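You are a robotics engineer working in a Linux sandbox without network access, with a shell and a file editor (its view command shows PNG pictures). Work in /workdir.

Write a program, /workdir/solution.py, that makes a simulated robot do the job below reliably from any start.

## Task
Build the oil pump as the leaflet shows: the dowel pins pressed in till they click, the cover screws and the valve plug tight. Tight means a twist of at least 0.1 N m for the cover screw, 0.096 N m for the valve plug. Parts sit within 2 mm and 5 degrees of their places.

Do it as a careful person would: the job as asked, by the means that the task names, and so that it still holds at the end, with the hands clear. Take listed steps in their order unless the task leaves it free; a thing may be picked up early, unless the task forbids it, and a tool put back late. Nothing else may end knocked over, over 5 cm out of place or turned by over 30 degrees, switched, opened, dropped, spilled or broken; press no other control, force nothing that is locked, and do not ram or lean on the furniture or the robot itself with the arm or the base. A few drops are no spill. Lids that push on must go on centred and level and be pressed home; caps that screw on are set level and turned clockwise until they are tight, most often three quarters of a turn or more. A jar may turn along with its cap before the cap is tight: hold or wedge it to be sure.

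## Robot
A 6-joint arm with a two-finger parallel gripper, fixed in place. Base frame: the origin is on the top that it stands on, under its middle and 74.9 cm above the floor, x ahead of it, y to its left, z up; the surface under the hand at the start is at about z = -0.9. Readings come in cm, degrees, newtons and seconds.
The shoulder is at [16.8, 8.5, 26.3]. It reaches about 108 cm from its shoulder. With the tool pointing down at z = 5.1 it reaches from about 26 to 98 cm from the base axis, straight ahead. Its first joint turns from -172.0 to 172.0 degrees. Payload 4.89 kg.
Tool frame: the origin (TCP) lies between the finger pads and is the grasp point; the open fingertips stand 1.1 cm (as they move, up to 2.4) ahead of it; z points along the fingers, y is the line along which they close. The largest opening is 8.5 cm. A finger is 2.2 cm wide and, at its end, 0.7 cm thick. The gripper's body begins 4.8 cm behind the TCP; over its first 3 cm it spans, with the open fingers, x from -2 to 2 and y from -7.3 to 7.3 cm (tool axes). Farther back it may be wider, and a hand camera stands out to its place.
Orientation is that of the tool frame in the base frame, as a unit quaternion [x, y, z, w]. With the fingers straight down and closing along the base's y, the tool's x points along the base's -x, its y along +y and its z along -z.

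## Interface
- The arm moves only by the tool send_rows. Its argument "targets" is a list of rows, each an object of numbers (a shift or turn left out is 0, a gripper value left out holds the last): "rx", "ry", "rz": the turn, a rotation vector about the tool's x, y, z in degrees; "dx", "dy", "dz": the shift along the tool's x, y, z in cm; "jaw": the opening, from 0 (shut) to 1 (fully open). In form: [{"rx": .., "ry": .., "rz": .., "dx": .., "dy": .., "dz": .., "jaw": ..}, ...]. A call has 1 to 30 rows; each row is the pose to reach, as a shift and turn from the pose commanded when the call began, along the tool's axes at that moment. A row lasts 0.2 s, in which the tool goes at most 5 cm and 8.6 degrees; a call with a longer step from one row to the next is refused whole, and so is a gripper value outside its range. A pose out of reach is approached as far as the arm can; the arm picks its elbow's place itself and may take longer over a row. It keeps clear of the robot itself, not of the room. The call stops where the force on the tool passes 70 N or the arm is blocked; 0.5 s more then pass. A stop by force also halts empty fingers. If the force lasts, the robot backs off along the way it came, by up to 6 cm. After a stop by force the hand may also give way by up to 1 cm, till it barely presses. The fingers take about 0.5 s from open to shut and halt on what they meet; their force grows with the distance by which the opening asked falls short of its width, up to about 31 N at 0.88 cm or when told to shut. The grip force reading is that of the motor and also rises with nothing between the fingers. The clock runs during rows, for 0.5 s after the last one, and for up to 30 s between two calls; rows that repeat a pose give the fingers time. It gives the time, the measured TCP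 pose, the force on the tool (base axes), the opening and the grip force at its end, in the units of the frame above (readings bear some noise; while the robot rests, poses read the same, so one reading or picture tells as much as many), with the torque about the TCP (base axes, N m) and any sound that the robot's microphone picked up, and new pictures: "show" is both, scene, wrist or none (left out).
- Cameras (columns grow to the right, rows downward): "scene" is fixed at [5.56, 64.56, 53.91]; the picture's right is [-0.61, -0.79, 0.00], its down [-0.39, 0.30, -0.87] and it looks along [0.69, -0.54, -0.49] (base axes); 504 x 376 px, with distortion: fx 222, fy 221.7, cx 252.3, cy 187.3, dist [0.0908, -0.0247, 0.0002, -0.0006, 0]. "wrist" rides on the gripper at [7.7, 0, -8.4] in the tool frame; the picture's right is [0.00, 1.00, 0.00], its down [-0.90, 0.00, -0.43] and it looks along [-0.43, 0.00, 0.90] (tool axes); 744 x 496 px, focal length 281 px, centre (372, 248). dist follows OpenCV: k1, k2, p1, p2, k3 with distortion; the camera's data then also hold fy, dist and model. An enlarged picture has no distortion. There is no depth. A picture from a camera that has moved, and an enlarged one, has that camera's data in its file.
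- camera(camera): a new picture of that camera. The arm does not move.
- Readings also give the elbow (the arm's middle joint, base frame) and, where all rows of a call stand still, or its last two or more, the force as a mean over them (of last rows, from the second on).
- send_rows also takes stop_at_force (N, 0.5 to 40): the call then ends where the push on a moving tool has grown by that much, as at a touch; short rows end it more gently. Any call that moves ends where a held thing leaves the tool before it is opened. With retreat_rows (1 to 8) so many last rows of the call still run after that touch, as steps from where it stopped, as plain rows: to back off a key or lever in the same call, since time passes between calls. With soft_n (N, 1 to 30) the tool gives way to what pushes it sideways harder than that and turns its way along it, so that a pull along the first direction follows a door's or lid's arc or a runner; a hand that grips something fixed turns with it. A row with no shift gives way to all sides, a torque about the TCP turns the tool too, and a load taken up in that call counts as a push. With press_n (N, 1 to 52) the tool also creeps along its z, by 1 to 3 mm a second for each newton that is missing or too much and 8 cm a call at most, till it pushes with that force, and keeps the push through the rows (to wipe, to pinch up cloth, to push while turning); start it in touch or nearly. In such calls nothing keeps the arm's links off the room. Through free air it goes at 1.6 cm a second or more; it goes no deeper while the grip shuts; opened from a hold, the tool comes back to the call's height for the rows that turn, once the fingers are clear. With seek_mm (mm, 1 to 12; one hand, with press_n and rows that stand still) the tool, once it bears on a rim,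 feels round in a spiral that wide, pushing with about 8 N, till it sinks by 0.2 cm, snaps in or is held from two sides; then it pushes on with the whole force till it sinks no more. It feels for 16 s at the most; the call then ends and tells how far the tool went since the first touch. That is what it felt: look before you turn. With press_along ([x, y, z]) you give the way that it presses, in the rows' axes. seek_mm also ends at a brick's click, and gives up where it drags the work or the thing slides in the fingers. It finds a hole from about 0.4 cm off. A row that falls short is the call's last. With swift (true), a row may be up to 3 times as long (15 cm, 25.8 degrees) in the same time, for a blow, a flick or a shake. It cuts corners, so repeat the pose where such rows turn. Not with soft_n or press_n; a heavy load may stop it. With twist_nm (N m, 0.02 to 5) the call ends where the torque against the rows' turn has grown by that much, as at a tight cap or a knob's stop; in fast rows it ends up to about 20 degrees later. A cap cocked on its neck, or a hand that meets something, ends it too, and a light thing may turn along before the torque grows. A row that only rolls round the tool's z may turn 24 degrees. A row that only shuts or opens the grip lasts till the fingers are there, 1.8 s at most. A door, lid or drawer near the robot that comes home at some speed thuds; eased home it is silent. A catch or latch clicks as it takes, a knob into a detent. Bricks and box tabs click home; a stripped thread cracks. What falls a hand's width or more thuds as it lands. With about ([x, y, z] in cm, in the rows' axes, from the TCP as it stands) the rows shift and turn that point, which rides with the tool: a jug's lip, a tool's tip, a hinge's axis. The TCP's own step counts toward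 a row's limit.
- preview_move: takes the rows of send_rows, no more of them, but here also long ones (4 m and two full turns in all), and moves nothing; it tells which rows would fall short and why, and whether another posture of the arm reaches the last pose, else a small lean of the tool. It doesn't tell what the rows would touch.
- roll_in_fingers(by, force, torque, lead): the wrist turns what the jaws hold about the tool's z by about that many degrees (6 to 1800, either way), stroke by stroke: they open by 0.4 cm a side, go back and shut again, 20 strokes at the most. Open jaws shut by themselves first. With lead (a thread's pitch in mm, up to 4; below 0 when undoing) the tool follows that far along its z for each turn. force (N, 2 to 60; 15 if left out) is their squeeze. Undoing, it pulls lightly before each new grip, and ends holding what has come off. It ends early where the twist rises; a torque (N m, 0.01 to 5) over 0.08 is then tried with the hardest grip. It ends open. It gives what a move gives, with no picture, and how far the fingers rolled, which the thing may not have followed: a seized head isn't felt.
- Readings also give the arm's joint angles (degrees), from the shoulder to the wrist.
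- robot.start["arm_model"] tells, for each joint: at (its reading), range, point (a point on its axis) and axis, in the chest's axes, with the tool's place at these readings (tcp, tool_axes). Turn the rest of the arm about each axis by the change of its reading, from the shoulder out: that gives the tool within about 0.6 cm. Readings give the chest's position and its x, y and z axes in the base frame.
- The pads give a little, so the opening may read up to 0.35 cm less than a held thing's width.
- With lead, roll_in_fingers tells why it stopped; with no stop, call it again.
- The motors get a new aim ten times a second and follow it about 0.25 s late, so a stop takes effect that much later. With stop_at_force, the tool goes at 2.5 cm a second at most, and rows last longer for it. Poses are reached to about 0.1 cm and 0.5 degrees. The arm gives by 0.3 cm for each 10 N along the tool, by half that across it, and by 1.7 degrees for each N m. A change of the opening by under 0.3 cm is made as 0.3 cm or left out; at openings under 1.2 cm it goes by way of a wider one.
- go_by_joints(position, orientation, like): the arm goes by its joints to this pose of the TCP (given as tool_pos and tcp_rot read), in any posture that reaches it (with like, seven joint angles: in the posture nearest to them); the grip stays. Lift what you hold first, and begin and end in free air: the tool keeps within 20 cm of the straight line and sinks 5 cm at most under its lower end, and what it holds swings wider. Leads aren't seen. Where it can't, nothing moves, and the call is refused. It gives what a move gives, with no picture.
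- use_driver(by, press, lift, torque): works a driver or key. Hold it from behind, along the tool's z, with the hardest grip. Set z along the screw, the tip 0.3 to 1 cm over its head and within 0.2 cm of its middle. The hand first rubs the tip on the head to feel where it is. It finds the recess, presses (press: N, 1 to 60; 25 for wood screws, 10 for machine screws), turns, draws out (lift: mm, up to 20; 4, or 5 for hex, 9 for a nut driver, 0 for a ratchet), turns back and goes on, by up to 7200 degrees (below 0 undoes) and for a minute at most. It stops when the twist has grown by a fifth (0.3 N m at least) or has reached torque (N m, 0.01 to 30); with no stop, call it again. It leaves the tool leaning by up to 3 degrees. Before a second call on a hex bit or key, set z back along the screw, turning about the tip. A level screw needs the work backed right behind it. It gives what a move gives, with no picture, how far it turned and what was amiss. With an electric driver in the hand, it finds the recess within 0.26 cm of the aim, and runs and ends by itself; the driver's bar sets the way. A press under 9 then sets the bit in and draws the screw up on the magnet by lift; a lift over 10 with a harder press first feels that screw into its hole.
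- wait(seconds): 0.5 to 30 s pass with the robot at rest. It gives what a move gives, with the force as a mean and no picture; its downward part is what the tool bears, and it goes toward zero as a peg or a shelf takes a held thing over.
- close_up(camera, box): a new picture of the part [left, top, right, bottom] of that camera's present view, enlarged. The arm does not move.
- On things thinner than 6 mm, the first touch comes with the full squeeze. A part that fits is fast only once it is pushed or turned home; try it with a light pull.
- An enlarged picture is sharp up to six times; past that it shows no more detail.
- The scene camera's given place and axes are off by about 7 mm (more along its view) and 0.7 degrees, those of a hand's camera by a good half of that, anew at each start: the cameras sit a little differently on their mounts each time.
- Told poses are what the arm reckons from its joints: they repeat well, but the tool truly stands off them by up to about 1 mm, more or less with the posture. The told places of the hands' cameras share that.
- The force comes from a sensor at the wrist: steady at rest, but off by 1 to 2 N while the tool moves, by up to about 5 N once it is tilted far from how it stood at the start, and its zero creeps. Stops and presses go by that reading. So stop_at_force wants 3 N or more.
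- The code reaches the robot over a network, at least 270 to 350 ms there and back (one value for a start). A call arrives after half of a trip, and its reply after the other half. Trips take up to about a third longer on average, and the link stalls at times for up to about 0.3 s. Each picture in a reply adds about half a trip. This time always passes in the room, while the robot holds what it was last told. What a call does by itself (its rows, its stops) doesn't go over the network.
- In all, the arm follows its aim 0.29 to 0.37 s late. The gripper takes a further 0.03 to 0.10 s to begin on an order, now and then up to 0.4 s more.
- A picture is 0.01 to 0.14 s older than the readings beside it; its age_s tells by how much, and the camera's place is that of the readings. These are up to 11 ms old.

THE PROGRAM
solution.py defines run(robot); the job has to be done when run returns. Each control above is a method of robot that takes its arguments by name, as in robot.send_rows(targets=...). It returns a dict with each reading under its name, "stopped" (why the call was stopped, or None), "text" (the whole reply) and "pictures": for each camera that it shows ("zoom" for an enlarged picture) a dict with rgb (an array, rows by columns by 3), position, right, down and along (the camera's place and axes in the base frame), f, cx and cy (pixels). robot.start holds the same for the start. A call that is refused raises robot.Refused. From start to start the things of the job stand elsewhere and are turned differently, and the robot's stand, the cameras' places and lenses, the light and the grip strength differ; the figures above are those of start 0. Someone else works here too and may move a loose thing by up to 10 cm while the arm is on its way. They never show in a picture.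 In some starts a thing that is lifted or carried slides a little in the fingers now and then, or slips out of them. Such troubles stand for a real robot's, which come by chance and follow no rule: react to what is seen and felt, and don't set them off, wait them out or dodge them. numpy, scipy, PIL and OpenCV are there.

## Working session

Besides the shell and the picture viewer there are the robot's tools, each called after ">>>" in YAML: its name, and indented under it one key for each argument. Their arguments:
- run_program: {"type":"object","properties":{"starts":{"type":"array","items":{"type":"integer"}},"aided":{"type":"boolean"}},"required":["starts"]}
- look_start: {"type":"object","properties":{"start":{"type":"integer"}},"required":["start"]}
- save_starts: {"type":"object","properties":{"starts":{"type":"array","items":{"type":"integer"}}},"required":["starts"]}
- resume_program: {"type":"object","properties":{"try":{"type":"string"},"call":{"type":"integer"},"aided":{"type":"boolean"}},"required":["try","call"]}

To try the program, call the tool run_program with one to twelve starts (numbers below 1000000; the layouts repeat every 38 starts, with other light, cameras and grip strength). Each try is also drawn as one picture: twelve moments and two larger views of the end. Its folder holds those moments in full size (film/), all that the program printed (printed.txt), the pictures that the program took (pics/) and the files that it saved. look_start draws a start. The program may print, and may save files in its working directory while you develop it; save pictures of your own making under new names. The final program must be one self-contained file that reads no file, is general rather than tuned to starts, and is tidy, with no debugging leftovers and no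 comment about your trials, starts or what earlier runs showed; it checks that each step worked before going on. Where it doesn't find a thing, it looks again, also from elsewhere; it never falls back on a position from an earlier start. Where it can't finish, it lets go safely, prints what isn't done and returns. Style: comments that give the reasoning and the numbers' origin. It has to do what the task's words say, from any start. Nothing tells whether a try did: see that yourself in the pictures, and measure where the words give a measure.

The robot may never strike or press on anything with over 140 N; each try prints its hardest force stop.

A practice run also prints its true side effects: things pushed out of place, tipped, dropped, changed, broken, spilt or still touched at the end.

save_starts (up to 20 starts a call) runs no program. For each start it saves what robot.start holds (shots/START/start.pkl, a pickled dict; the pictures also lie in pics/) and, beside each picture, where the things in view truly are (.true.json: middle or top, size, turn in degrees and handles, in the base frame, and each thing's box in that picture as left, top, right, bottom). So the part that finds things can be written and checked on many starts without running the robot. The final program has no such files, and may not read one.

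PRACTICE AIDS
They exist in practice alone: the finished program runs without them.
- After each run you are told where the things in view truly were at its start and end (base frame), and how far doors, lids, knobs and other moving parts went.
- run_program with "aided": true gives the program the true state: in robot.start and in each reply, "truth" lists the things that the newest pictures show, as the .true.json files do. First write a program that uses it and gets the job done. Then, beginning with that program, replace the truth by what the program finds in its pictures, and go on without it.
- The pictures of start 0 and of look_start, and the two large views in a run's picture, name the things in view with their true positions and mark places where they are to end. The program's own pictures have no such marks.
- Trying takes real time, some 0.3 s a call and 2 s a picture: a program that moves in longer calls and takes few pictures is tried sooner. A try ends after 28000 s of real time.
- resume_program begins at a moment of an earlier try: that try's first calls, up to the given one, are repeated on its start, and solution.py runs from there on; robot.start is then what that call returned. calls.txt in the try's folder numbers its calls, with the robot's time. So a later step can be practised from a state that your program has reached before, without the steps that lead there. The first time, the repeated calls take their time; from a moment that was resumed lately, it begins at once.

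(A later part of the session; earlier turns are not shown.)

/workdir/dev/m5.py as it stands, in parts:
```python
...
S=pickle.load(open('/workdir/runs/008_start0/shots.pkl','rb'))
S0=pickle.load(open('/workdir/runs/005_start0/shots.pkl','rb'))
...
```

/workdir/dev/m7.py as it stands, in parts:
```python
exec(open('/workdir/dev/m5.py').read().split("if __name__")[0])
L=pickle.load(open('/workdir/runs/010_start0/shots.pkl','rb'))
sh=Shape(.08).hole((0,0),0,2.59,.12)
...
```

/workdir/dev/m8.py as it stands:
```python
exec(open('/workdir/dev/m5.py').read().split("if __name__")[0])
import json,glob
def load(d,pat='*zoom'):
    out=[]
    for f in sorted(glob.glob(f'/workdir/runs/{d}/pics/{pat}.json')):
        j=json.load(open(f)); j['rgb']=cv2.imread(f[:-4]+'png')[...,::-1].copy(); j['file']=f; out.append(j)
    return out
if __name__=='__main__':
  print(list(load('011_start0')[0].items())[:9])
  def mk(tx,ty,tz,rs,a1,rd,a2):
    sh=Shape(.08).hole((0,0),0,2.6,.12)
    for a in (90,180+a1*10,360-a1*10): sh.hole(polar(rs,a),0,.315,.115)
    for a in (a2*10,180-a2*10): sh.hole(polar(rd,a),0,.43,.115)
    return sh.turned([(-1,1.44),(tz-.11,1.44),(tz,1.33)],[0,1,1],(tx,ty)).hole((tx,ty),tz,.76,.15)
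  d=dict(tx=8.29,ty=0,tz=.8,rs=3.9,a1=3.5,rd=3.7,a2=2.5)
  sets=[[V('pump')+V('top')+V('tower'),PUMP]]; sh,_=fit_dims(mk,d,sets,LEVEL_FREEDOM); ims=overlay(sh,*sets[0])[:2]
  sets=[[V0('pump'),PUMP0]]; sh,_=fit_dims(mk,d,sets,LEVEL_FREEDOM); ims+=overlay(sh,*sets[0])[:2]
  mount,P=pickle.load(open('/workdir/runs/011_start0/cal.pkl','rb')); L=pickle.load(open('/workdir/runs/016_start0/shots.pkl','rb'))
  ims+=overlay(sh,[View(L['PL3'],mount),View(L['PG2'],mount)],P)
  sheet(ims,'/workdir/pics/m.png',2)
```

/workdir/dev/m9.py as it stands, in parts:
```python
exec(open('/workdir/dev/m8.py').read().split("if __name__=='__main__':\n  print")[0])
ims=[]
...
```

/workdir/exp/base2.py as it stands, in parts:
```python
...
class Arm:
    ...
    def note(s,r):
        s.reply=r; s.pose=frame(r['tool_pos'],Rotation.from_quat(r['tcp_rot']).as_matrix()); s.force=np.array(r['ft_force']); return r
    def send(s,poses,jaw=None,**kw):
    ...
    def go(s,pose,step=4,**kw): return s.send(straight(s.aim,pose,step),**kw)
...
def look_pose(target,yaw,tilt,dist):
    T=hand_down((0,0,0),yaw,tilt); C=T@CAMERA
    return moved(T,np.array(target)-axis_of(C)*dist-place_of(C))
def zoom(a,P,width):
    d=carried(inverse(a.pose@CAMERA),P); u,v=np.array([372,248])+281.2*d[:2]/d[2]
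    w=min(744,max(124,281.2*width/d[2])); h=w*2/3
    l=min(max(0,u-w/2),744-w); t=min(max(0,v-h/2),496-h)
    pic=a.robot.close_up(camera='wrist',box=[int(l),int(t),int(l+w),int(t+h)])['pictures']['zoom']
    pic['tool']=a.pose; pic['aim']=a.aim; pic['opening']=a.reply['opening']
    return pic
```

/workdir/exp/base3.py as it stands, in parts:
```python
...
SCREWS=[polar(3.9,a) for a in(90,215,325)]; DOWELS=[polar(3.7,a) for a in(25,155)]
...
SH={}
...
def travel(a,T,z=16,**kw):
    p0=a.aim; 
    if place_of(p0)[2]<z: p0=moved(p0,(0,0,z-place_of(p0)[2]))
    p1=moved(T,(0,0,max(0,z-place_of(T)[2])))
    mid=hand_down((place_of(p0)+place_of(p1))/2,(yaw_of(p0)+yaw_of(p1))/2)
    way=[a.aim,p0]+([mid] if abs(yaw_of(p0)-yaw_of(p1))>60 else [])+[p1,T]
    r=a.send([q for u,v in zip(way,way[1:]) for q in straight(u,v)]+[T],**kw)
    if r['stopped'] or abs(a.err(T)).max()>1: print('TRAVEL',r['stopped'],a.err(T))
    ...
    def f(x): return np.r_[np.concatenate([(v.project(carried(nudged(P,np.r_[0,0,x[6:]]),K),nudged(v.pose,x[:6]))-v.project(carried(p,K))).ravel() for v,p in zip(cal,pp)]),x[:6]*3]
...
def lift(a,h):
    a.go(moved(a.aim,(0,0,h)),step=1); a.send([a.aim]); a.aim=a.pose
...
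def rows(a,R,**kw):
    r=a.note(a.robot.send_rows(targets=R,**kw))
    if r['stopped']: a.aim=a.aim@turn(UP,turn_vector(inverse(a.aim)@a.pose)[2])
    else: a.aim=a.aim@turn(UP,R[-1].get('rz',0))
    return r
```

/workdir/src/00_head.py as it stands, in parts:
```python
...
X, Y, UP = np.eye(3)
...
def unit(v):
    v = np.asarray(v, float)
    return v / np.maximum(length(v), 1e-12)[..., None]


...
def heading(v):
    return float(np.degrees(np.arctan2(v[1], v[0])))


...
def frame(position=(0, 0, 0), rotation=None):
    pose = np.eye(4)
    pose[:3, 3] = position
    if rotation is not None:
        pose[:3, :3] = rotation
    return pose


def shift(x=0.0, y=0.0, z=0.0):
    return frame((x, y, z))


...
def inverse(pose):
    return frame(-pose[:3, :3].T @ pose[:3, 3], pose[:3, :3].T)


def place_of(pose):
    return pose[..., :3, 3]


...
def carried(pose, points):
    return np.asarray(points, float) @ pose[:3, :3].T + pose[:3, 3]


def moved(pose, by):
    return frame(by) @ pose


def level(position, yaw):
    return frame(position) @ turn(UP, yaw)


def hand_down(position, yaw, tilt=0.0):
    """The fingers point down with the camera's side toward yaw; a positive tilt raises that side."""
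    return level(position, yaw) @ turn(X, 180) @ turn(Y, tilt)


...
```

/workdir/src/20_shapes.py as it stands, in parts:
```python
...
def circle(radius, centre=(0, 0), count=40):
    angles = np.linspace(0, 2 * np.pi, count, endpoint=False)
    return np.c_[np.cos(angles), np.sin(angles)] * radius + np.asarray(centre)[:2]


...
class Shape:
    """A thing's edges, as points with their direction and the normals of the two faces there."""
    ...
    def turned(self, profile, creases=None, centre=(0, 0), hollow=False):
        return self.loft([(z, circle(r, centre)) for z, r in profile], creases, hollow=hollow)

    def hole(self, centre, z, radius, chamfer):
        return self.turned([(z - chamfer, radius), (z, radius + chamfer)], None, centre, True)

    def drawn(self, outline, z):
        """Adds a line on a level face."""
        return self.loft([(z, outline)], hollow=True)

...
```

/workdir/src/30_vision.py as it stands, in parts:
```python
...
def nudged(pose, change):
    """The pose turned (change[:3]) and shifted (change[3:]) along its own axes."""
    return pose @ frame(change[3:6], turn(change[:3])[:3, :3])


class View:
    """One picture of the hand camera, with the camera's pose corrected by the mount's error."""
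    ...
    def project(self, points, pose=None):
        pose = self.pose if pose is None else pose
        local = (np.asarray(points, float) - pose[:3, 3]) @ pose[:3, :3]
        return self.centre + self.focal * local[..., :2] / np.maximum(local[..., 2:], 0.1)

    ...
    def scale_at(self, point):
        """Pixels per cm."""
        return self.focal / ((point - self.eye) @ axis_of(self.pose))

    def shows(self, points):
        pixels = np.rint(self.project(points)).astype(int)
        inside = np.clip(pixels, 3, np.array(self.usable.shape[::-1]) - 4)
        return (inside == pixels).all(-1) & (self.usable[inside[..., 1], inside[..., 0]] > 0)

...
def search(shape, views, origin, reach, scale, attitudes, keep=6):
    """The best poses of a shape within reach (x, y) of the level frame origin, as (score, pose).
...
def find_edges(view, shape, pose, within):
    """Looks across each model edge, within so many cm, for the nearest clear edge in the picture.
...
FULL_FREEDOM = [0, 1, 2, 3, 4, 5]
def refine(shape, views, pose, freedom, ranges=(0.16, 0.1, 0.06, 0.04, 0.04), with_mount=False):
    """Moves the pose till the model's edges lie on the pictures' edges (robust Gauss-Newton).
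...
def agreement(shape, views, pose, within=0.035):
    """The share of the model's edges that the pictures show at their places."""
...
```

View /workdir/pics/m.png

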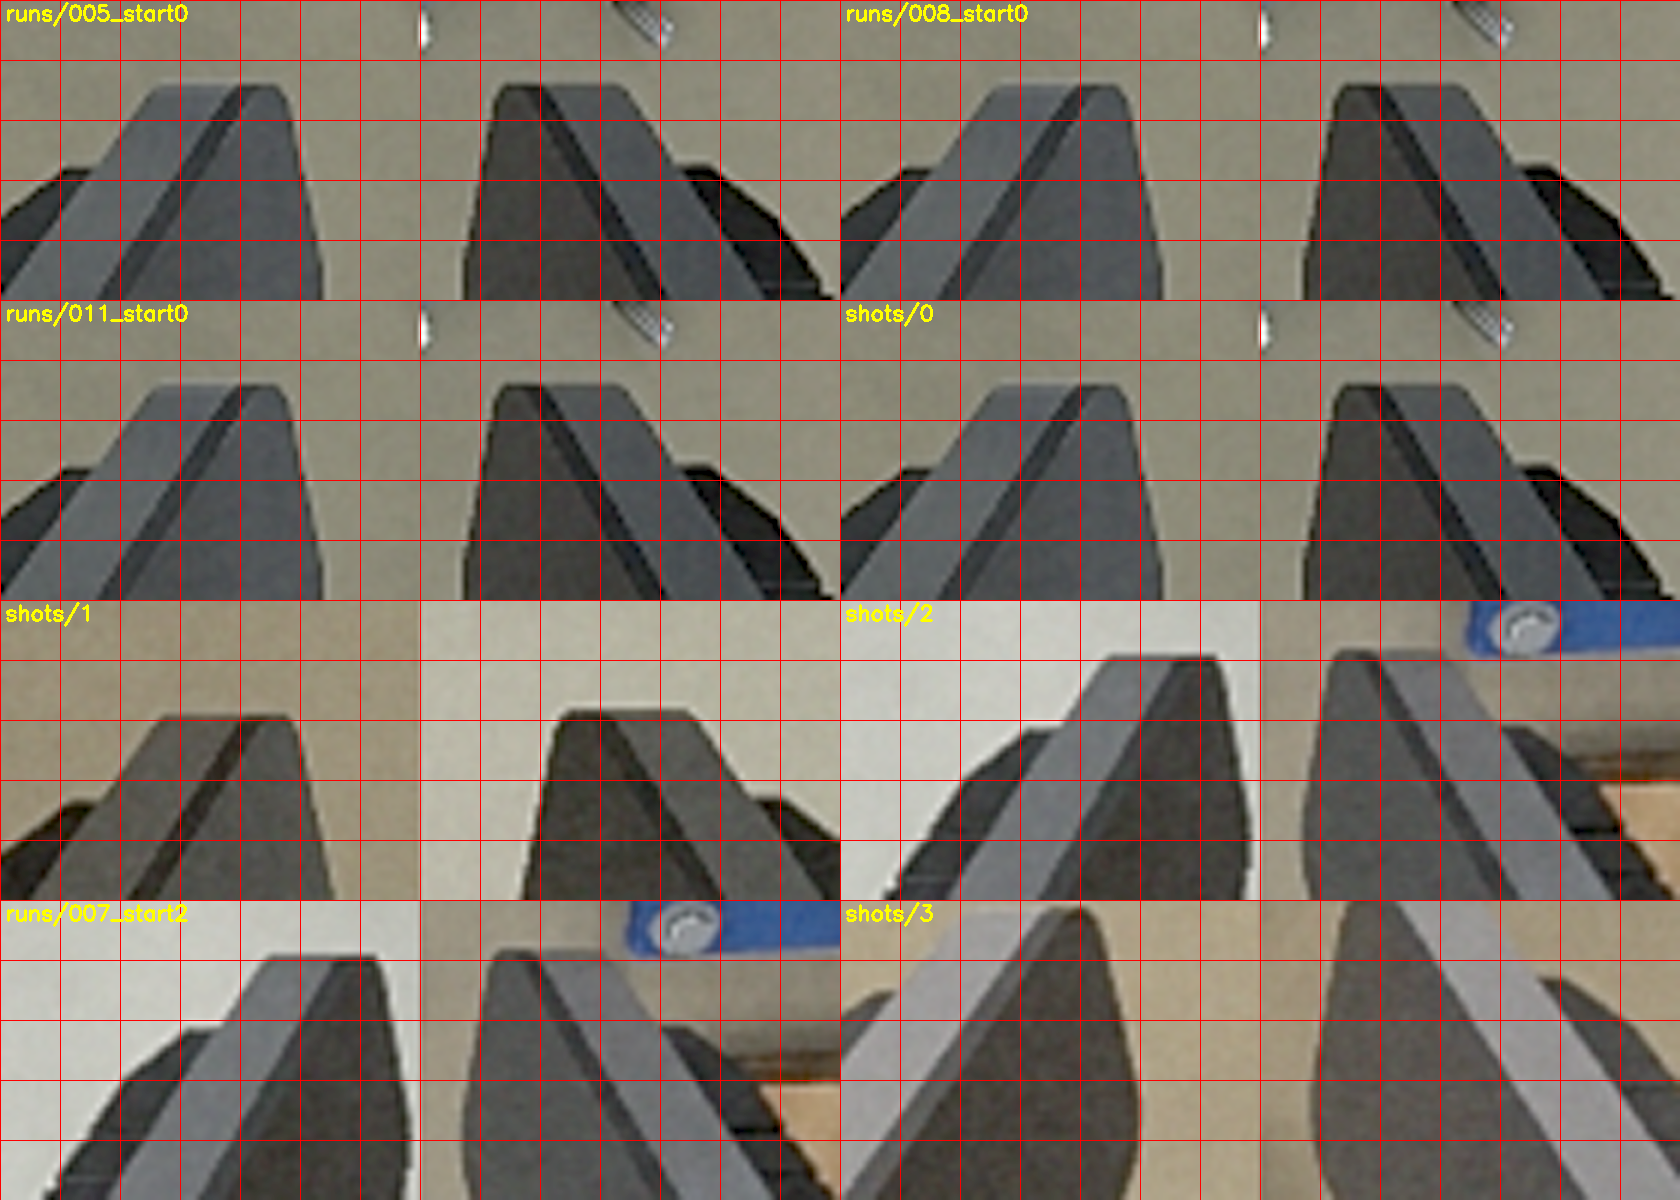

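```bash
cd /workdir && cat > dev/m10.py <<'EOF'
exec(open('/workdir/dev/m8.py').read().split("if __name__=='__main__':\n  print")[0])
def pump(top=True,cover=False):
    sh=Shape(.08)
    if top:
        sh.hole((0,0),0,2.6,.12)
        for p in SCREWS: sh.hole(p,0,.315,.115)
        for p in DOWELS: sh.hole(p,0,.43,.115)
    if cover:
        for p in SCREWS: sh.hole(p,.65,.36,.085)
        for p in DOWELS: sh.hole(p,.65,.46,.085)
        sh.turned([(.65,1.43),(2.7,1.43),(2.91,1.22)],centre=(.28,0))
    return sh.turned([(.69,1.44),(.8,1.33)],[1,1],(8.29,0)).hole((8.29,0),.8,.76,.15)
sh=pump()
L10=pickle.load(open('/workdir/runs/010_start0/shots.pkl','rb'))
pics=[('008 '+k,S[k]) for k in S if k[:-1] in('pump','top','tower') and k!='pumpS']+[('005 '+k,S0[k]) for k in S0 if k[:-1]=='pump']+[(f'010 {i}',L10[i]) for i in [0]+list(range(30,45,2))]+[('011 '+p['file'][-13:-10],p) for p in load('011_start0')[:5]]
P=level([57.78,-10.72,5.15],130.1); mount=nudged(np.eye(4),np.array([0,0,0,.31,-.1,-.1]))
views=[View(p,mount) for n,p in pics]; finds=[]
for v in views:
    Q=refine(sh,[v],P,[3,4],(.25,.2,.15)); Q=refine(sh,[v],search(sh,[v],P,.5,20,[(np.eye(4),np.array([0.]))])[0][1],[2,3,4,5],(.1,.06,.04,.03)); f=find_edges(v,sh,Q,.03); k=f[4]>.5; finds.append([x[k] for x in f])
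def res(x,each=False):
    r=[((v.project(carried(nudged(P,x[6:12]),f[0]),nudged(v.told,x[:6]))-f[1])*f[2]).sum(1)/v.scale_at(place_of(P))/np.sqrt(len(f[0])) for v,f in zip(views,finds)]
    return np.concatenate(r)
x=least_squares(res,np.zeros(12)).x; print(x); mount=nudged(np.eye(4),x[:6]); P=nudged(P,x[6:12]); print(place_of(P),heading(P[:3,0]))
def report(n,p,sh,fr=[2,3,4,5]):
    v=View(p,mount); s,Q=search(sh,[v],P,.6,20,[(np.eye(4),np.array([0.]))])[0]; Q=refine(sh,[v],Q,fr,(.1,.06,.04,.03))
    print(n,'cam',v.eye.round(0),'yaw',round(heading(np.cross(UP,v.pose[:3,0]))%360),'seen',place_of(Q)-place_of(P),round(heading(Q[:3,0])-heading(P[:3,0]),2),round(agreement(sh,[v],Q),2))
for n,p in pics: report(n,p,sh)
for d,ks,s in (('011',('OR2','IR1','IR2'),sh),('012',('CV2',),pump(False,True)),('016',('PL2','PL3','SP2','SP3','PG2'),pump(False))):
    L=pickle.load(open(f'/workdir/runs/{d}_start0/shots.pkl','rb'))
    for k in ks: report(d+k,L[k],s,[3,4])
EOF
python3 dev/m10.py
```

```text
[ 0.283  0.277  0.238  0.239 -0.045 -0.053 -0.087 -0.312 -0.016 -0.036  0.004 -0.024]
[ 57.801 -10.75    5.126] 130.08388254999943
008 pump0 cam [56. -9. 26.] yaw 220 seen [ 0.016 -0.037 -0.028] -0.07 0.83
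008 tower0 cam [56. -9. 26.] yaw 220 seen [ 0.132  0.065 -0.048] 0.98 0.5
008 top0 cam [56. -9. 26.] yaw 220 seen [ 0.018 -0.042 -0.026] -0.02 0.86
008 pump1 cam [ 48. -15.  24.] yaw 220 seen [ 0.044 -0.012 -0.066] 0.01 0.83
008 tower1 cam [ 48. -15.  24.] yaw 220 seen [ 0.058  0.017 -0.085] 0.16 0.5
008 top1 cam [ 48. -15.  24.] yaw 220 seen [ 0.051 -0.01  -0.094] 0.06 0.93
008 pump2 cam [50. -1. 24.] yaw 130 seen [ 0.059 -0.066 -0.056] 0.02 0.85
008 tower2 cam [50. -1. 24.] yaw 130 seen [ 0.045 -0.073 -0.043] -0.1 0.52
008 top2 cam [50. -1. 24.] yaw 130 seen [ 0.064 -0.067 -0.064] -0.0 0.89
008 pump3 cam [62.  0. 24.] yaw 60 seen [ 0.016 -0.086 -0.042] -0.09 0.8
008 tower3 cam [62.  0. 24.] yaw 60 seen [ 0.015 -0.074 -0.082] 0.1 0.55
008 top3 cam [62.  0. 24.] yaw 60 seen [ 0.017 -0.083 -0.039] -0.1 0.85
008 pump4 cam [ 60. -19.  24.] yaw 290 seen [-0.005  0.011 -0.063] 0.03 0.87
008 tower4 cam [ 60. -19.  24.] yaw 290 seen [-0.005  0.008 -0.071] 0.01 0.52
008 top4 cam [ 60. -19.  24.] yaw 290 seen [-0.004  0.011 -0.069] 0.02 0.9
005 pump0 cam [ 59. -13.  26.] yaw 180 seen [-0.062  0.079 -0.038] -0.08 0.86
005 pump1 cam [53. -6. 24.] yaw 130 seen [-0.047  0.079 -0.02 ] -0.01 0.76
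005 pump2 cam [ 52. -19.  24.] yaw 220 seen [-0.029  0.13  -0.042] 0.03 0.85
005 pump3 cam [65. -6. 24.] yaw 50 seen [-0.05   0.075 -0.046] -0.08 0.82
005 pump4 cam [ 67. -18.  24.] yaw 336 seen [-0.087  0.108 -0.085] -0.1 0.84
010 0 cam [ 55. -10.  21.] yaw 180 seen [-0.053  0.011  0.113] 0.01 0.88
010 30 cam [58. -3. 21.] yaw 90 seen [-0.039  0.037  0.064] -0.06 0.83
010 32 cam [ 58. -10.  22.] yaw 130 seen [-0.031  0.004  0.066] -0.06 0.86
010 34 cam [ 51. -18.  19.] yaw 230 seen [-0.047 -0.014  0.057] 0.07 0.9
010 36 cam [58. -9. 22.] yaw 270 seen [-0.019  0.026  0.071] -0.06 0.85
010 38 cam [ 63. -10.  21.] yaw 180 seen [ 0.029 -0.003  0.078] -0.11 0.85
010 40 cam [48. -5. 18.] yaw 150 seen [-0.05   0.043  0.026] 0.01 0.88
010 42 cam [ 60. -15.  22.] yaw 300 seen [-0.029 -0.003  0.057] -0.04 0.88
010 44 cam [ 56. -11.  22.] yaw 200 seen [-0.015  0.016  0.061] -0.03 0.85
011 003 cam [ 58. -10.  24.] yaw 180 seen [-0.019 -0.001  0.034] -0.05 0.87
011 006 cam [58. -2. 22.] yaw 90 seen [0.002 0.049 0.011] -0.05 0.85
011 009 cam [ 63. -17.  23.] yaw 130 seen [ 0.003 -0.004  0.015] -0.09 0.88
011 012 cam [ 51. -18.  22.] yaw 230 seen [-0.03   0.011 -0.002] 0.08 0.88
011 014 cam [58. -6. 24.] yaw 270 seen [ 0.113  0.056 -0.009] -0.1 0.4
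011OR2 cam [ 58. -11.  24.] yaw 180 seen [-0.029  0.019  0.   ] 0.0 0.87
011IR1 cam [ 51. -15.  21.] yaw 217 seen [-0.024  0.006  0.   ] 0.0 0.76
011IR2 cam [ 58. -10.  24.] yaw 180 seen [-0.021  0.022  0.   ] 0.0 0.85
012CV2 cam [ 57. -11.  24.] yaw 180 seen [-0.008 -0.068 -0.   ] 0.0 0.77
016PL2 cam [52. -4. 35.] yaw 168 seen [-0.103 -0.216 -0.001] 0.0 0.91
016PL3 cam [55. -4. 32.] yaw 168 seen [-0.015 -0.239 -0.001] 0.0 0.9
016SP2 cam [49. -4. 35.] yaw 168 seen [-0.021 -0.225 -0.001] 0.0 0.9
016SP3 cam [55. -4. 32.] yaw 168 seen [-0.024 -0.246 -0.001] 0.0 0.89
016PG2 cam [45. -3. 36.] yaw 168 seen [-0.072 -0.197 -0.001] 0.0 0.82
```

```bash
cd /workdir && cat > exp/e14.py <<'EOF'
def run(robot):
    a=Arm(robot); a.P=P=level([57.80,-10.75,5.126],130.08); a.mount=nudged(np.eye(4),np.array([0.283,0.277,0.238,0.239,-0.045,-0.053]))
    sh=SH['top']; T=look_pose(place_of(P),180,25,19)
    def see(tag):
        v=View(zoom(a,place_of(P),13),a.mount); s,Q=search(sh,[v],P,.6,20,[(np.eye(4),np.array([0.]))])[0]; Q=refine(sh,[v],Q,[2,3,4,5],(.1,.06,.04,.03))
        print(tag,round(a.reply['time']),(place_of(Q)-place_of(P)).round(2),round(heading(Q[:3,0])-130.08,2))
    a.go(hand_down((45,-10,34),180)); travel(a,T,10); see('first')
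    for k in range(4):
        for i in range(4): a.note(robot.wait(seconds=30))
        see('wait')
    for k in range(4):
        travel(a,hand_down((50,35 if k%2 else -15,20),120+40*k,10)); travel(a,hand_down((80,20 if k%2 else -30,20),200)); travel(a,T,10); see('moved')
    for k in range(3):
        Q=hand_down((70,12,3),180); travel(a,Q,jaw=0); a.go(moved(Q,(0,0,-2)),step=.2,stop_at_force=4); a.send([a.aim]*10,press_n=50); lift(a,5); travel(a,T,14); see('pressed')
    for k in range(2):
        for i in range(8): rows(a,[{'rz':22.*i} for i in (1,2,3,4,5,4,3,2,1,0,1,2,3,4,5,4,3,2,1,0)])
        travel(a,T,14); see('rolled')
EOF
cat src/00_head.py src/20_shapes.py src/30_vision.py exp/base2.py exp/base3.py exp/e14.py > solution.py
```

```text
(no output)
```

>>> run_program:
  starts: [0]
  aided: true

```text
start 0: the program ran to its end; ended at 683 s after 80 calls; force stops 0; side effects: none; picture: runs/019_start0/film.png
truly, at the start (base frame, cm): outer rotor middle [73.5, -28.9, 3.2], turned 143.0 degrees; inner rotor middle [46.1, -8.0, 2.0], turned -86.0 degrees; pump cover middle [58.0, -32.4, 0.6], turned 138.0 degrees; relief plunger middle [30.5, 8.3, 0.1], turned -161.0 degrees; relief spring middle [40.3, 1.8, 0.2], turned 131.0 degrees; dowel pin middle [60.7, 2.5, -0.5], turned -45.0 degrees; cover screw middle [55.8, 28.5, -0.5], turned 174.0 degrees; cover screw middle [31.1, 21.6, -0.5], turned -179.0 degrees; cover screw middle [28.3, 19.6, -0.5], turned 87.0 degrees; valve plug middle [53.3, 16.6, 0.2], turned -84.0 degrees; leaflet middle [32.8, -36.0, 12.4], turned 143.0 degrees; stubby screwdriver middle [33.5, -3.5, 4.7], turned -123.0 degrees; screwdriver stand middle [33.7, -3.2, 1.2], turned 142.0 degrees
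truly, at the end (base frame, cm): outer rotor middle [73.5, -28.9, 3.2], turned 143.0 degrees; inner rotor middle [46.1, -8.0, 2.0], turned -86.0 degrees; pump cover middle [58.0, -32.4, 0.6], turned 138.0 degrees; relief plunger middle [30.5, 8.3, 0.1], turned -161.0 degrees; relief spring middle [40.3, 1.8, 0.2], turned 131.0 degrees; dowel pin middle [60.7, 2.5, -0.5], turned -45.0 degrees; valve plug middle [53.3, 16.6, 0.2], turned -84.0 degrees; rotor block middle [71.4, -25.8, 0.6], turned 123.0 degrees; stubby screwdriver middle [33.5, -3.5, 4.7], turned -123.0 degrees; screw block middle [42.2, 9.2, 0.0], turned 130.0 degrees; screwdriver stand middle [33.7, -3.2, 1.2], turned 142.0 degrees; leaflet middle [32.8, -36.0, 12.4], turned 143.0 degrees
first 5 [-0.02  0.    0.03] -0.05
wait 129 [-0.02  0.    0.02] -0.05
wait 253 [-0.02  0.    0.03] -0.05
wait 377 [-0.02  0.    0.03] -0.05
wait 501 [-0.02  0.    0.03] -0.05
moved 513 [-0.03  0.03  0.03] -0.05
moved 525 [-0.04  0.01  0.  ] -0.05
moved 534 [-0.03  0.02  0.02] -0.05
moved 546 [-0.02  0.01  0.  ] -0.06
SHORT [-0.04   0.    -2.14   0.115 -0.115 -0.   ] ue: [0.11, 0.01, -0.01]
opening: 0.0
finger_force: 22.3
joint angles: [-1.3, 41.3, 0.0, 98.0, 139.3, 89.8, -1.4]
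elbow: [34.11, -0.01, 58.21]
joints allow a turn about the tool's z of: [170.0, -170.0]
chest position: [0.02, -0.02, 26.3]
chest axes: [[1.0, 0.0, 0.0], [0.0, 1.0, 0.0], [0.0, 0.0, 1.0]]
pressed 563 [-0.03  0.02  0.02] -0.04
SHORT [-0.06  0.   -2.13  0.    0.    0.  ] que: [0.06, 0.01, -0.02]
opening: 0.0
finger_force: 22.1
joint angles: [-1.1, 41.4, 0.0, 97.7, 139.1, 90.4, -1.1]
elbow: [34.09, 0.11, 58.19]
joints allow a turn about the tool's z of: [170.0, -170.0]
chest position: [0.02, -0.02, 26.3]
chest axes: [[1.0, 0.0, 0.0], [0.0, 1.0, 0.0], [0.0, 0.0, 1.0]]
pressed 580 [-0.02  0.02 -0.  ] -0.07
SHORT [-0.01  -0.02  -2.06   0.114  0.115  0.   ] rque: [0.17, -0.07, -0.01]
opening: 0.0
finger_force: 22.6
joint angles: [-1.3, 41.3, 0.0, 97.7, 138.8, 89.8, -1.4]
elbow: [34.1, 0.09, 58.2]
joints allow a turn about the tool's z of: [170.0, -170.0]
chest position: [0.02, -0.02, 26.3]
chest axes: [[1.0, 0.0, 0.0], [0.0, 1.0, 0.0], [0.0, 0.0, 1.0]]
pressed 596 [0.   0.02 0.02] -0.04
rolled 639 [-0.02  0.03  0.02] -0.04
rolled 682 [-0.04  0.    0.02] -0.07
```

```bash
cd /workdir && cat > dev/m11.py <<'EOF'
exec(open('/workdir/dev/m8.py').read().split("if __name__=='__main__':\n  print")[0])
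exec(open('/workdir/exp/base3.py').read().split("def tip")[0])
P=level([57.80,-10.75,5.126],130.08); mount=nudged(np.eye(4),np.array([0.283,0.277,0.238,0.239,-0.045,-0.053]))
SH['wash']=Shape(.08).drawn(circle(.82),0)
things={'tower':('tower',P@shift(8.29)),'w1':('wash',P@shift(10.94,5.53,-5.2)),'w2':('wash',P@shift(10.94,-5.03,-5.2)),'w3':('wash',P@shift(-6.27,5.53,-5.2)),'PL':('PL',frame([30.45,8.33,.09])),'SP':('SP',frame([40.3,1.81,.14])),'PG':('PG',level([53.28,16.63,.16],35.5))}
for d in sys.argv[1:]:
  for p in load(d):
    v=View(p,mount); out=''
    for n,(k,Q0) in things.items():
        if not v.shows(place_of(Q0)+np.array([[1,1,0],[-1,-1,0],[1,-1,0],[-1,1,0]])).all() or unit(v.eye-place_of(Q0))[2]<.6: continue
        s,Q=search(SH[k],[v],Q0,.6,20,[(np.eye(4),np.array([0.]))])[0]; Q=refine(SH[k],[v],Q,[3,4],(.1,.06,.04,.03)); ag=agreement(SH[k],[v],Q)
        if ag>.6: out+=f' {n} {(place_of(Q)-place_of(Q0))[:2].round(2)}'
    if out: print(d[:3],p['file'][-13:-10],v.eye.round(0),round(heading(np.cross(UP,v.pose[:3,0]))%360),out)
EOF
python3 dev/m11.py 005_start0 008_start0 011_start0 012_start0 016_start0 017_start0
```

```text
005 020 [ 59. -13.  26.] 180  w3 [-0.09  0.09]
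005 022 [53. -6. 24.] 130  w3 [-0.07  0.14]
005 028 [65. -6. 24.] 50  w3 [0.   0.11]
005 030 [ 67. -18.  24.] 336  w3 [-0.04  0.06]
005 043 [46. -8. 28.] 130  w1 [ 0.24 -0.04]
005 045 [56.  8. 20.] 60  w1 [ 0.25 -0.11]
005 048 [40.  2. 26.] 130  SP [0.01 0.02]
005 050 [51. 19. 20.] 60  SP [0.06 0.03]
005 053 [31.  8. 26.] 130  PL [ 0. -0.]
005 055 [41. 26. 20.] 60  PL [0.06 0.02]
005 058 [34. -3. 31.] 130  SP [0.16 0.12]
005 063 [42.  9. 27.] 130  SP [-0.02 -0.09]
005 073 [53. 17. 20.] 130  PG [-0.01  0.  ]
005 075 [61. 30. 15.] 60  PG [-0.01  0.  ]
008 006 [56. -9. 26.] 220  tower [ 0.02 -0.03] w1 [-0.02 -0.02] w2 [-0.01 -0.04] w3 [-0.01 -0.04]
008 007 [56. -9. 26.] 220  tower [ 0.03 -0.03]
008 013 [ 48. -15.  24.] 220  tower [ 0.04 -0.02]
008 014 [ 48. -15.  24.] 220  tower [ 0.03 -0.03]
008 020 [50. -1. 24.] 130  tower [ 0.06 -0.07] w3 [0.02 0.05]
008 021 [50. -1. 24.] 130  tower [ 0.06 -0.07]
008 022 [50. -1. 24.] 130  w3 [0.02 0.05]
008 027 [62.  0. 24.] 60  tower [ 0.03 -0.08] w1 [ 0.08 -0.04]
008 028 [62.  0. 24.] 60  tower [ 0.02 -0.08] w1 [ 0.07 -0.04]
008 036 [ 60. -19.  24.] 290  w1 [-0.02 -0.04] w2 [-0.01 -0.06]
008 037 [ 60. -19.  24.] 290  tower [ 0.01 -0.02] w2 [-0.01 -0.07]
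008 077 [53. 17. 17.] 60  PG [-0.04 -0.02]
008 121 [25. 14. 20.] 130  PL [0.02 0.02]
008 135 [41.  2. 25.] 130  SP [0.01 0.04]
008 149 [42.  9. 25.] 220  SP [-0.05 -0.14]
008 156 [50. 22. 21.] 60  PL [-0.13  0.01] SP [ 0.03 -0.13]
008 162 [36. 17. 23.] 130  SP [-0.03 -0.08]
008 169 [34. -3. 29.] 130  SP [0.18 0.13]
008 183 [24. 11. 23.] 155  w1 [ 0.31 -0.21] SP [-0.    0.08]
008 189 [46. -8. 26.] 180  w1 [ 0.23 -0.07]
011 046 [38. -3. 23.] 150  w1 [ 0.26 -0.06]
012 171 [50. -9. 19.] 173  w3 [-0.03  0.01]
016 298 [49.  1. 27.] 130  tower [ 0.1  -0.16]
016 301 [56. -3. 28.] 200  tower [ 0.09 -0.15]
016 303 [53. -6. 28.] 90  tower [ 0.11 -0.17]
016 305 [31.  9. 23.] 130  PL [0.04 0.01]
016 307 [32.  1. 22.] 100  PL [0.02 0.01]
016 309 [32.  7. 23.] 79  PL [ 0.02 -0.02]
016 314 [52. -5. 36.] 168  w2 [-0.18 -0.19]
016 318 [52. -4. 35.] 168  tower [-0.1  -0.22] w2 [-0.16 -0.23]
016 320 [55. -4. 32.] 168  tower [-0.02 -0.24] w2 [-0.08 -0.25]
016 323 [42. -2. 31.] 148  SP [-0.07 -0.  ]
016 325 [47. -8. 28.] 128  SP [-0.04 -0.04]
016 327 [45. -5. 30.] 138  SP [-0.06 -0.02]
016 336 [49. -4. 35.] 168  tower [-0.02 -0.23] w2 [-0.07 -0.24]
016 338 [55. -4. 32.] 168  tower [-0.03 -0.25] w2 [-0.09 -0.26]
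016 343 [54.  9. 32.] 118  PG [ 0.02 -0.12]
016 353 [45. -3. 36.] 168  tower [-0.06 -0.2 ] w2 [-0.13 -0.22]
017 207 [22.  4. 27.] 151  SP [0.08 0.18]
017 226 [27.  1. 18.] 148  w1 [ 0.63 -0.21] SP [0.25 0.17]
017 228 [27.  1. 18.] 148  SP [0.26 0.17]
017 230 [27.  1. 24.] 148  w2 [ 0.49 -0.14] SP [0.13 0.19]
```

```bash
cd /workdir && cat > exp/e15.py <<'EOF'
def run(robot):
    a=Arm(robot); P=np.array([56.5,-9.2,5.16]); S=[]
    a.go(moved(a.aim,(0,0,8))); a.go(hand_down((55,-5,36),180))
    for y,t,d,side in ((180,25,19,0),(180,25,19,16),(180,25,19,-14),(130,25,34,0),(90,0,19,0),(130,55,19,0),(230,-10,19,0),(270,35,19,0),(220,15,30,22),(220,15,30,-22)):
        T=look_pose(P,y,t,d)@shift(y=side); travel(a,T,10); S.append(zoom(a,P,19))
    for y,t,off in ((180,25,(9,0,0)),(180,25,(9,12,0)),(180,25,(9,-12,0)),(130,25,(-6,7,0))):
        T=moved(look_pose(P,y,t,20),off); travel(a,T,10); S.append(zoom(a,P,19))
    S.append(robot.camera(camera='wrist')['pictures']['wrist'])
    F=[zoom(a,carried(a.pose,(0,s*4.8,-.8)),7) for s in(-1,1)]+[zoom(a,carried(a.pose,(0,0,-.8)),14)]
    pickle.dump((S,F),open('shots.pkl','wb'))
EOF
cat src/00_head.py src/20_shapes.py src/30_vision.py exp/base2.py exp/base3.py exp/e15.py > solution.py
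```

```text
(no output)
```

>>> run_program:
  starts: [0,38,76]
  aided: true

```text
start 0: the program ran to its end; ended at 59 s after 34 calls; force stops 0; side effects: none; picture: runs/020_start0/film.png
truly, at the start (base frame, cm): outer rotor middle [73.5, -28.9, 3.2], turned 143.0 degrees; inner rotor middle [46.1, -8.0, 2.0], turned -86.0 degrees; pump cover middle [58.0, -32.4, 0.6], turned 138.0 degrees; relief plunger middle [30.5, 8.3, 0.1], turned -161.0 degrees; relief spring middle [40.3, 1.8, 0.2], turned 131.0 degrees; dowel pin middle [60.7, 2.5, -0.5], turned -45.0 degrees; cover screw middle [55.8, 28.5, -0.5], turned 174.0 degrees; cover screw middle [31.1, 21.6, -0.5], turned -179.0 degrees; cover screw middle [28.3, 19.6, -0.5], turned 87.0 degrees; valve plug middle [53.3, 16.6, 0.2], turned -84.0 degrees; leaflet middle [32.8, -36.0, 12.4], turned 143.0 degrees; stubby screwdriver middle [33.5, -3.5, 4.7], turned -123.0 degrees; screwdriver stand middle [33.7, -3.2, 1.2], turned 142.0 degrees
truly, at the end (base frame, cm): outer rotor middle [73.5, -28.9, 3.2], turned 143.0 degrees; inner rotor middle [46.1, -8.0, 2.0], turned -86.0 degrees; pump cover middle [58.0, -32.4, 0.6], turned 138.0 degrees; relief plunger middle [30.5, 8.3, 0.1], turned -161.0 degrees; relief spring middle [40.3, 1.8, 0.2], turned 131.0 degrees; dowel pin middle [60.7, 2.5, -0.5], turned -45.0 degrees; dowel pin middle [64.7, -8.9, 0.0], turned 41.0 degrees; cover screw middle [55.8, 28.5, -0.5], turned 174.0 degrees; valve plug middle [53.3, 16.6, 0.2], turned -84.0 degrees; stubby screwdriver middle [33.5, -3.5, 4.7], turned -123.0 degrees; screw block middle [42.2, 9.2, 0.0], turned 130.0 degrees; screwdriver stand middle [33.7, -3.2,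 1.2], turned 142.0 degrees; rotor block middle [71.4, -25.8, 0.6], turned 123.0 degrees; leaflet middle [32.8, -36.0, 12.4], turned 143.0 degrees

start 38: the program ran to its end; ended at 60 s after 34 calls; force stops 0; side effects: none; picture: runs/020_start38/film.png
truly, at the start (base frame, cm): outer rotor middle [73.5, -28.9, 3.7], turned 143.0 degrees; inner rotor middle [46.1, -8.0, 2.5], turned -86.0 degrees; pump cover middle [58.0, -32.4, 1.1], turned 138.0 degrees; relief plunger middle [30.5, 8.3, 0.7], turned -161.0 degrees; relief spring middle [40.3, 1.8, 0.7], turned 131.0 degrees; dowel pin middle [60.7, 2.5, 0.1], turned -45.0 degrees; dowel pin middle [64.7, -8.9, 0.6], turned 41.0 degrees; cover screw middle [55.8, 28.5, 0.1], turned 174.0 degrees; cover screw middle [31.1, 21.6, 0.1], turned -179.0 degrees; cover screw middle [28.3, 19.6, 0.1], turned 87.0 degrees; valve plug middle [53.3, 16.6, 0.7], turned -84.0 degrees; screw block middle [42.2, 9.2, 0.5], turned 130.0 degrees; stubby screwdriver middle [33.5, -3.5, 5.3], turned -123.0 degrees; screwdriver stand middle [33.7, -3.2, 1.8], turned 142.0 degrees
truly, at the end (base frame, cm): inner rotor middle [46.1, -8.0, 2.5], turned -86.0 degrees; relief plunger middle [30.5, 8.3, 0.7], turned -161.0 degrees; relief spring middle [40.3, 1.8, 0.7], turned 131.0 degrees; dowel pin middle [60.7, 2.5, 0.1], turned -45.0 degrees; dowel pin middle [64.7, -8.9, 0.6], turned 41.0 degrees; cover screw middle [55.8, 28.5, 0.1], turned 174.0 degrees; valve plug middle [53.3, 16.6, 0.7], turned -84.0 degrees; stubby screwdriver middle [33.5, -3.5, 5.3], turned -123.0 degrees; screw block middle [42.2, 9.2, 0.5], turned 130.0 degrees; screwdriver stand middle [33.7, -3.2, 1.8], turned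 142.0 degrees; leaflet middle [32.8, -36.0, 12.9], turned 143.0 degrees

start 76: the program ran to its end; ended at 59 s after 34 calls; force stops 0; side effects: none; picture: runs/020_start76/film.png
truly, at the start (base frame, cm): outer rotor middle [73.5, -29.0, 3.1], turned 143.0 degrees; inner rotor middle [46.1, -8.0, 1.9], turned -87.0 degrees; pump cover middle [58.0, -32.4, 0.5], turned 138.0 degrees; relief spring middle [40.3, 1.8, 0.1], turned 131.0 degrees; dowel pin middle [60.7, 2.5, -0.5], turned -45.0 degrees; valve plug middle [53.3, 16.6, 0.1], turned -84.0 degrees; leaflet middle [32.7, -36.0, 12.3], turned 143.0 degrees; rotor block middle [71.4, -25.8, 0.5], turned 123.0 degrees; assembly lube tub middle [55.9, -77.5, 3.9], turned 138.0 degrees
truly, at the end (base frame, cm): outer rotor middle [73.5, -29.0, 3.1], turned 143.0 degrees; inner rotor middle [46.1, -8.0, 1.9], turned -87.0 degrees; pump cover middle [58.0, -32.4, 0.5], turned 138.0 degrees; relief plunger middle [30.5, 8.3, 0.1], turned -161.0 degrees; relief spring middle [40.3, 1.8, 0.1], turned 131.0 degrees; dowel pin middle [60.7, 2.5, -0.5], turned -45.0 degrees; dowel pin middle [64.7, -8.9, 0.0], turned 41.0 degrees; cover screw middle [55.8, 28.5, -0.5], turned 174.0 degrees; valve plug middle [53.3, 16.6, 0.1], turned -84.0 degrees; stubby screwdriver middle [33.5, -3.5, 4.7], turned -123.0 degrees; screw block middle [42.2, 9.2, -0.1], turned 130.0 degrees; screwdriver stand middle [33.7, -3.2, 1.2], turned 142.0 degrees; rotor block middle [71.4, -25.8, 0.5], turned 123.0 degrees; leaflet middle [32.7, -36.0, 12.3], turned 143.0 degrees
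```

```bash
cd /workdir && cat > dev/m12.py <<'EOF'
exec(open('/workdir/dev/m10.py').read().split("L10=")[0])
for st,z in ((0,5.13),(38,5.68),(76,5.08)):
    L,F=pickle.load(open(f'/workdir/runs/020_start{st}/shots.pkl','rb')); L=L[:-1]
    P=level([57.8,-10.75,z],130.1); views=[View(p,np.eye(4)) for p in L]; finds=[]; ag=[]
    for v in views:
        s,Q=search(sh,[v],P,1.5,14,[(np.eye(4),np.array([h])) for h in(-1,-.5,0,.5,1)])[0]
        Q=refine(sh,[v],Q,[2,3,4,5],(.15,.1,.06)); Q=refine(sh,[v],Q,FULL_FREEDOM,(.06,.04,.04,.03)); f=find_edges(v,sh,Q,.03); k=f[4]>.5; finds.append([x[k] for x in f]); ag.append(agreement(sh,[v],Q))
    print(st,np.round(ag,2))
    keep=[i for i in range(len(L)) if ag[i]>.6]
    def res(x,each=False):
        out=[]
        for i in keep:
            v,f=views[i],finds[i]
            loc=carried(inverse(nudged(v.told,x[:6])),carried(nudged(P,np.r_[0,0,x[6:10]]),f[0]*(1+x[10]/100))); n=loc[:,:2]/loc[:,2:]
            n=n*(1+x[15]/100*(n**2).sum(1))[:,None]*(1+np.array([x[11],x[11]+x[12]])/100)+x[13:15]/281
            out.append(((v.centre+v.focal*n-f[1])*f[2]).sum(1)/v.scale_at(place_of(P)))
        return [np.sqrt(np.median(o**2)) for o in out] if each else np.concatenate(out)
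    for n in (12,13,15,16):
        r=least_squares(lambda y:res(np.r_[y,np.zeros(16-n)]),np.zeros(n),loss='soft_l1',f_scale=.02); print('  ',r.x,round(r.cost,3))
        if n==12: print('    ',np.round(res(np.r_[r.x,np.zeros(16-n)],True),3))
EOF
python3 dev/m12.py
```

```text
0 [0.83 0.84 0.86 0.83 0.82 0.86 0.85 0.84 0.86 0.84 0.82 0.81 0.83 0.84]
   [ 0.08   0.15   0.052  0.273 -0.12   0.494  0.116  0.035  0.016 -0.022 -2.563 -0.072] 1.487
     [0.009 0.013 0.008 0.007 0.014 0.007 0.008 0.013 0.008 0.017 0.009 0.011 0.01  0.009]
   [ 0.084  0.151  0.052  0.273 -0.118  0.503  0.122  0.035  0.017 -0.021 -2.543 -0.104 -0.09 ] 1.447
   [ 0.029  0.162  0.051  0.278 -0.112  0.496  0.12   0.034  0.018 -0.023 -2.54  -0.076 -0.098  0.147  0.379] 1.406
   [ 0.042  0.161  0.051  0.278 -0.112  0.491  0.123  0.035  0.018 -0.024 -2.552 -0.112 -0.071  0.141  0.317  0.087] 1.379
38 [0.85 0.84 0.86 0.86 0.82 0.87 0.89 0.81 0.85 0.85 0.72 0.82 0.83 0.84]
   [ 0.066 -0.111  0.069  0.235 -0.087  0.229  0.089 -0.001  0.023 -0.004 -2.571  0.054] 1.497
     [0.017 0.01  0.009 0.007 0.01  0.017 0.007 0.007 0.008 0.011 0.006 0.011 0.019 0.008]
   [ 0.069 -0.111  0.069  0.235 -0.085  0.234  0.092 -0.001  0.024 -0.003 -2.557  0.037 -0.057] 1.482
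   [ 0.07  -0.098  0.069  0.243 -0.087  0.233  0.091 -0.     0.024 -0.003 -2.556  0.04  -0.057  0.184 -0.026] 1.468
   [ 0.076 -0.098  0.069  0.243 -0.087  0.231  0.094 -0.     0.024 -0.003 -2.562  0.024 -0.045  0.182 -0.051  0.037] 1.463
76 [0.79 0.8  0.82 0.77 0.78 0.84 0.86 0.79 0.85 0.82 0.79 0.81 0.79 0.73]
   [-0.403  0.03   0.058  0.482  0.235  0.084  0.073 -0.016  0.056 -0.021 -2.652 -0.113] 1.811
     [0.013 0.015 0.012 0.02  0.016 0.013 0.012 0.009 0.013 0.012 0.009 0.012 0.013 0.013]
   [-0.404  0.03   0.058  0.482  0.234  0.079  0.069 -0.016  0.055 -0.022 -2.664 -0.096  0.048] 1.801
   [-0.38   0.004  0.057  0.466  0.233  0.084  0.074 -0.016  0.055 -0.021 -2.671 -0.113  0.052 -0.374 -0.145] 1.762
   [-0.355  0.005  0.056  0.467  0.233  0.082  0.078 -0.015  0.055 -0.022 -2.691 -0.181  0.087 -0.37  -0.267  0.12 ] 1.723
```

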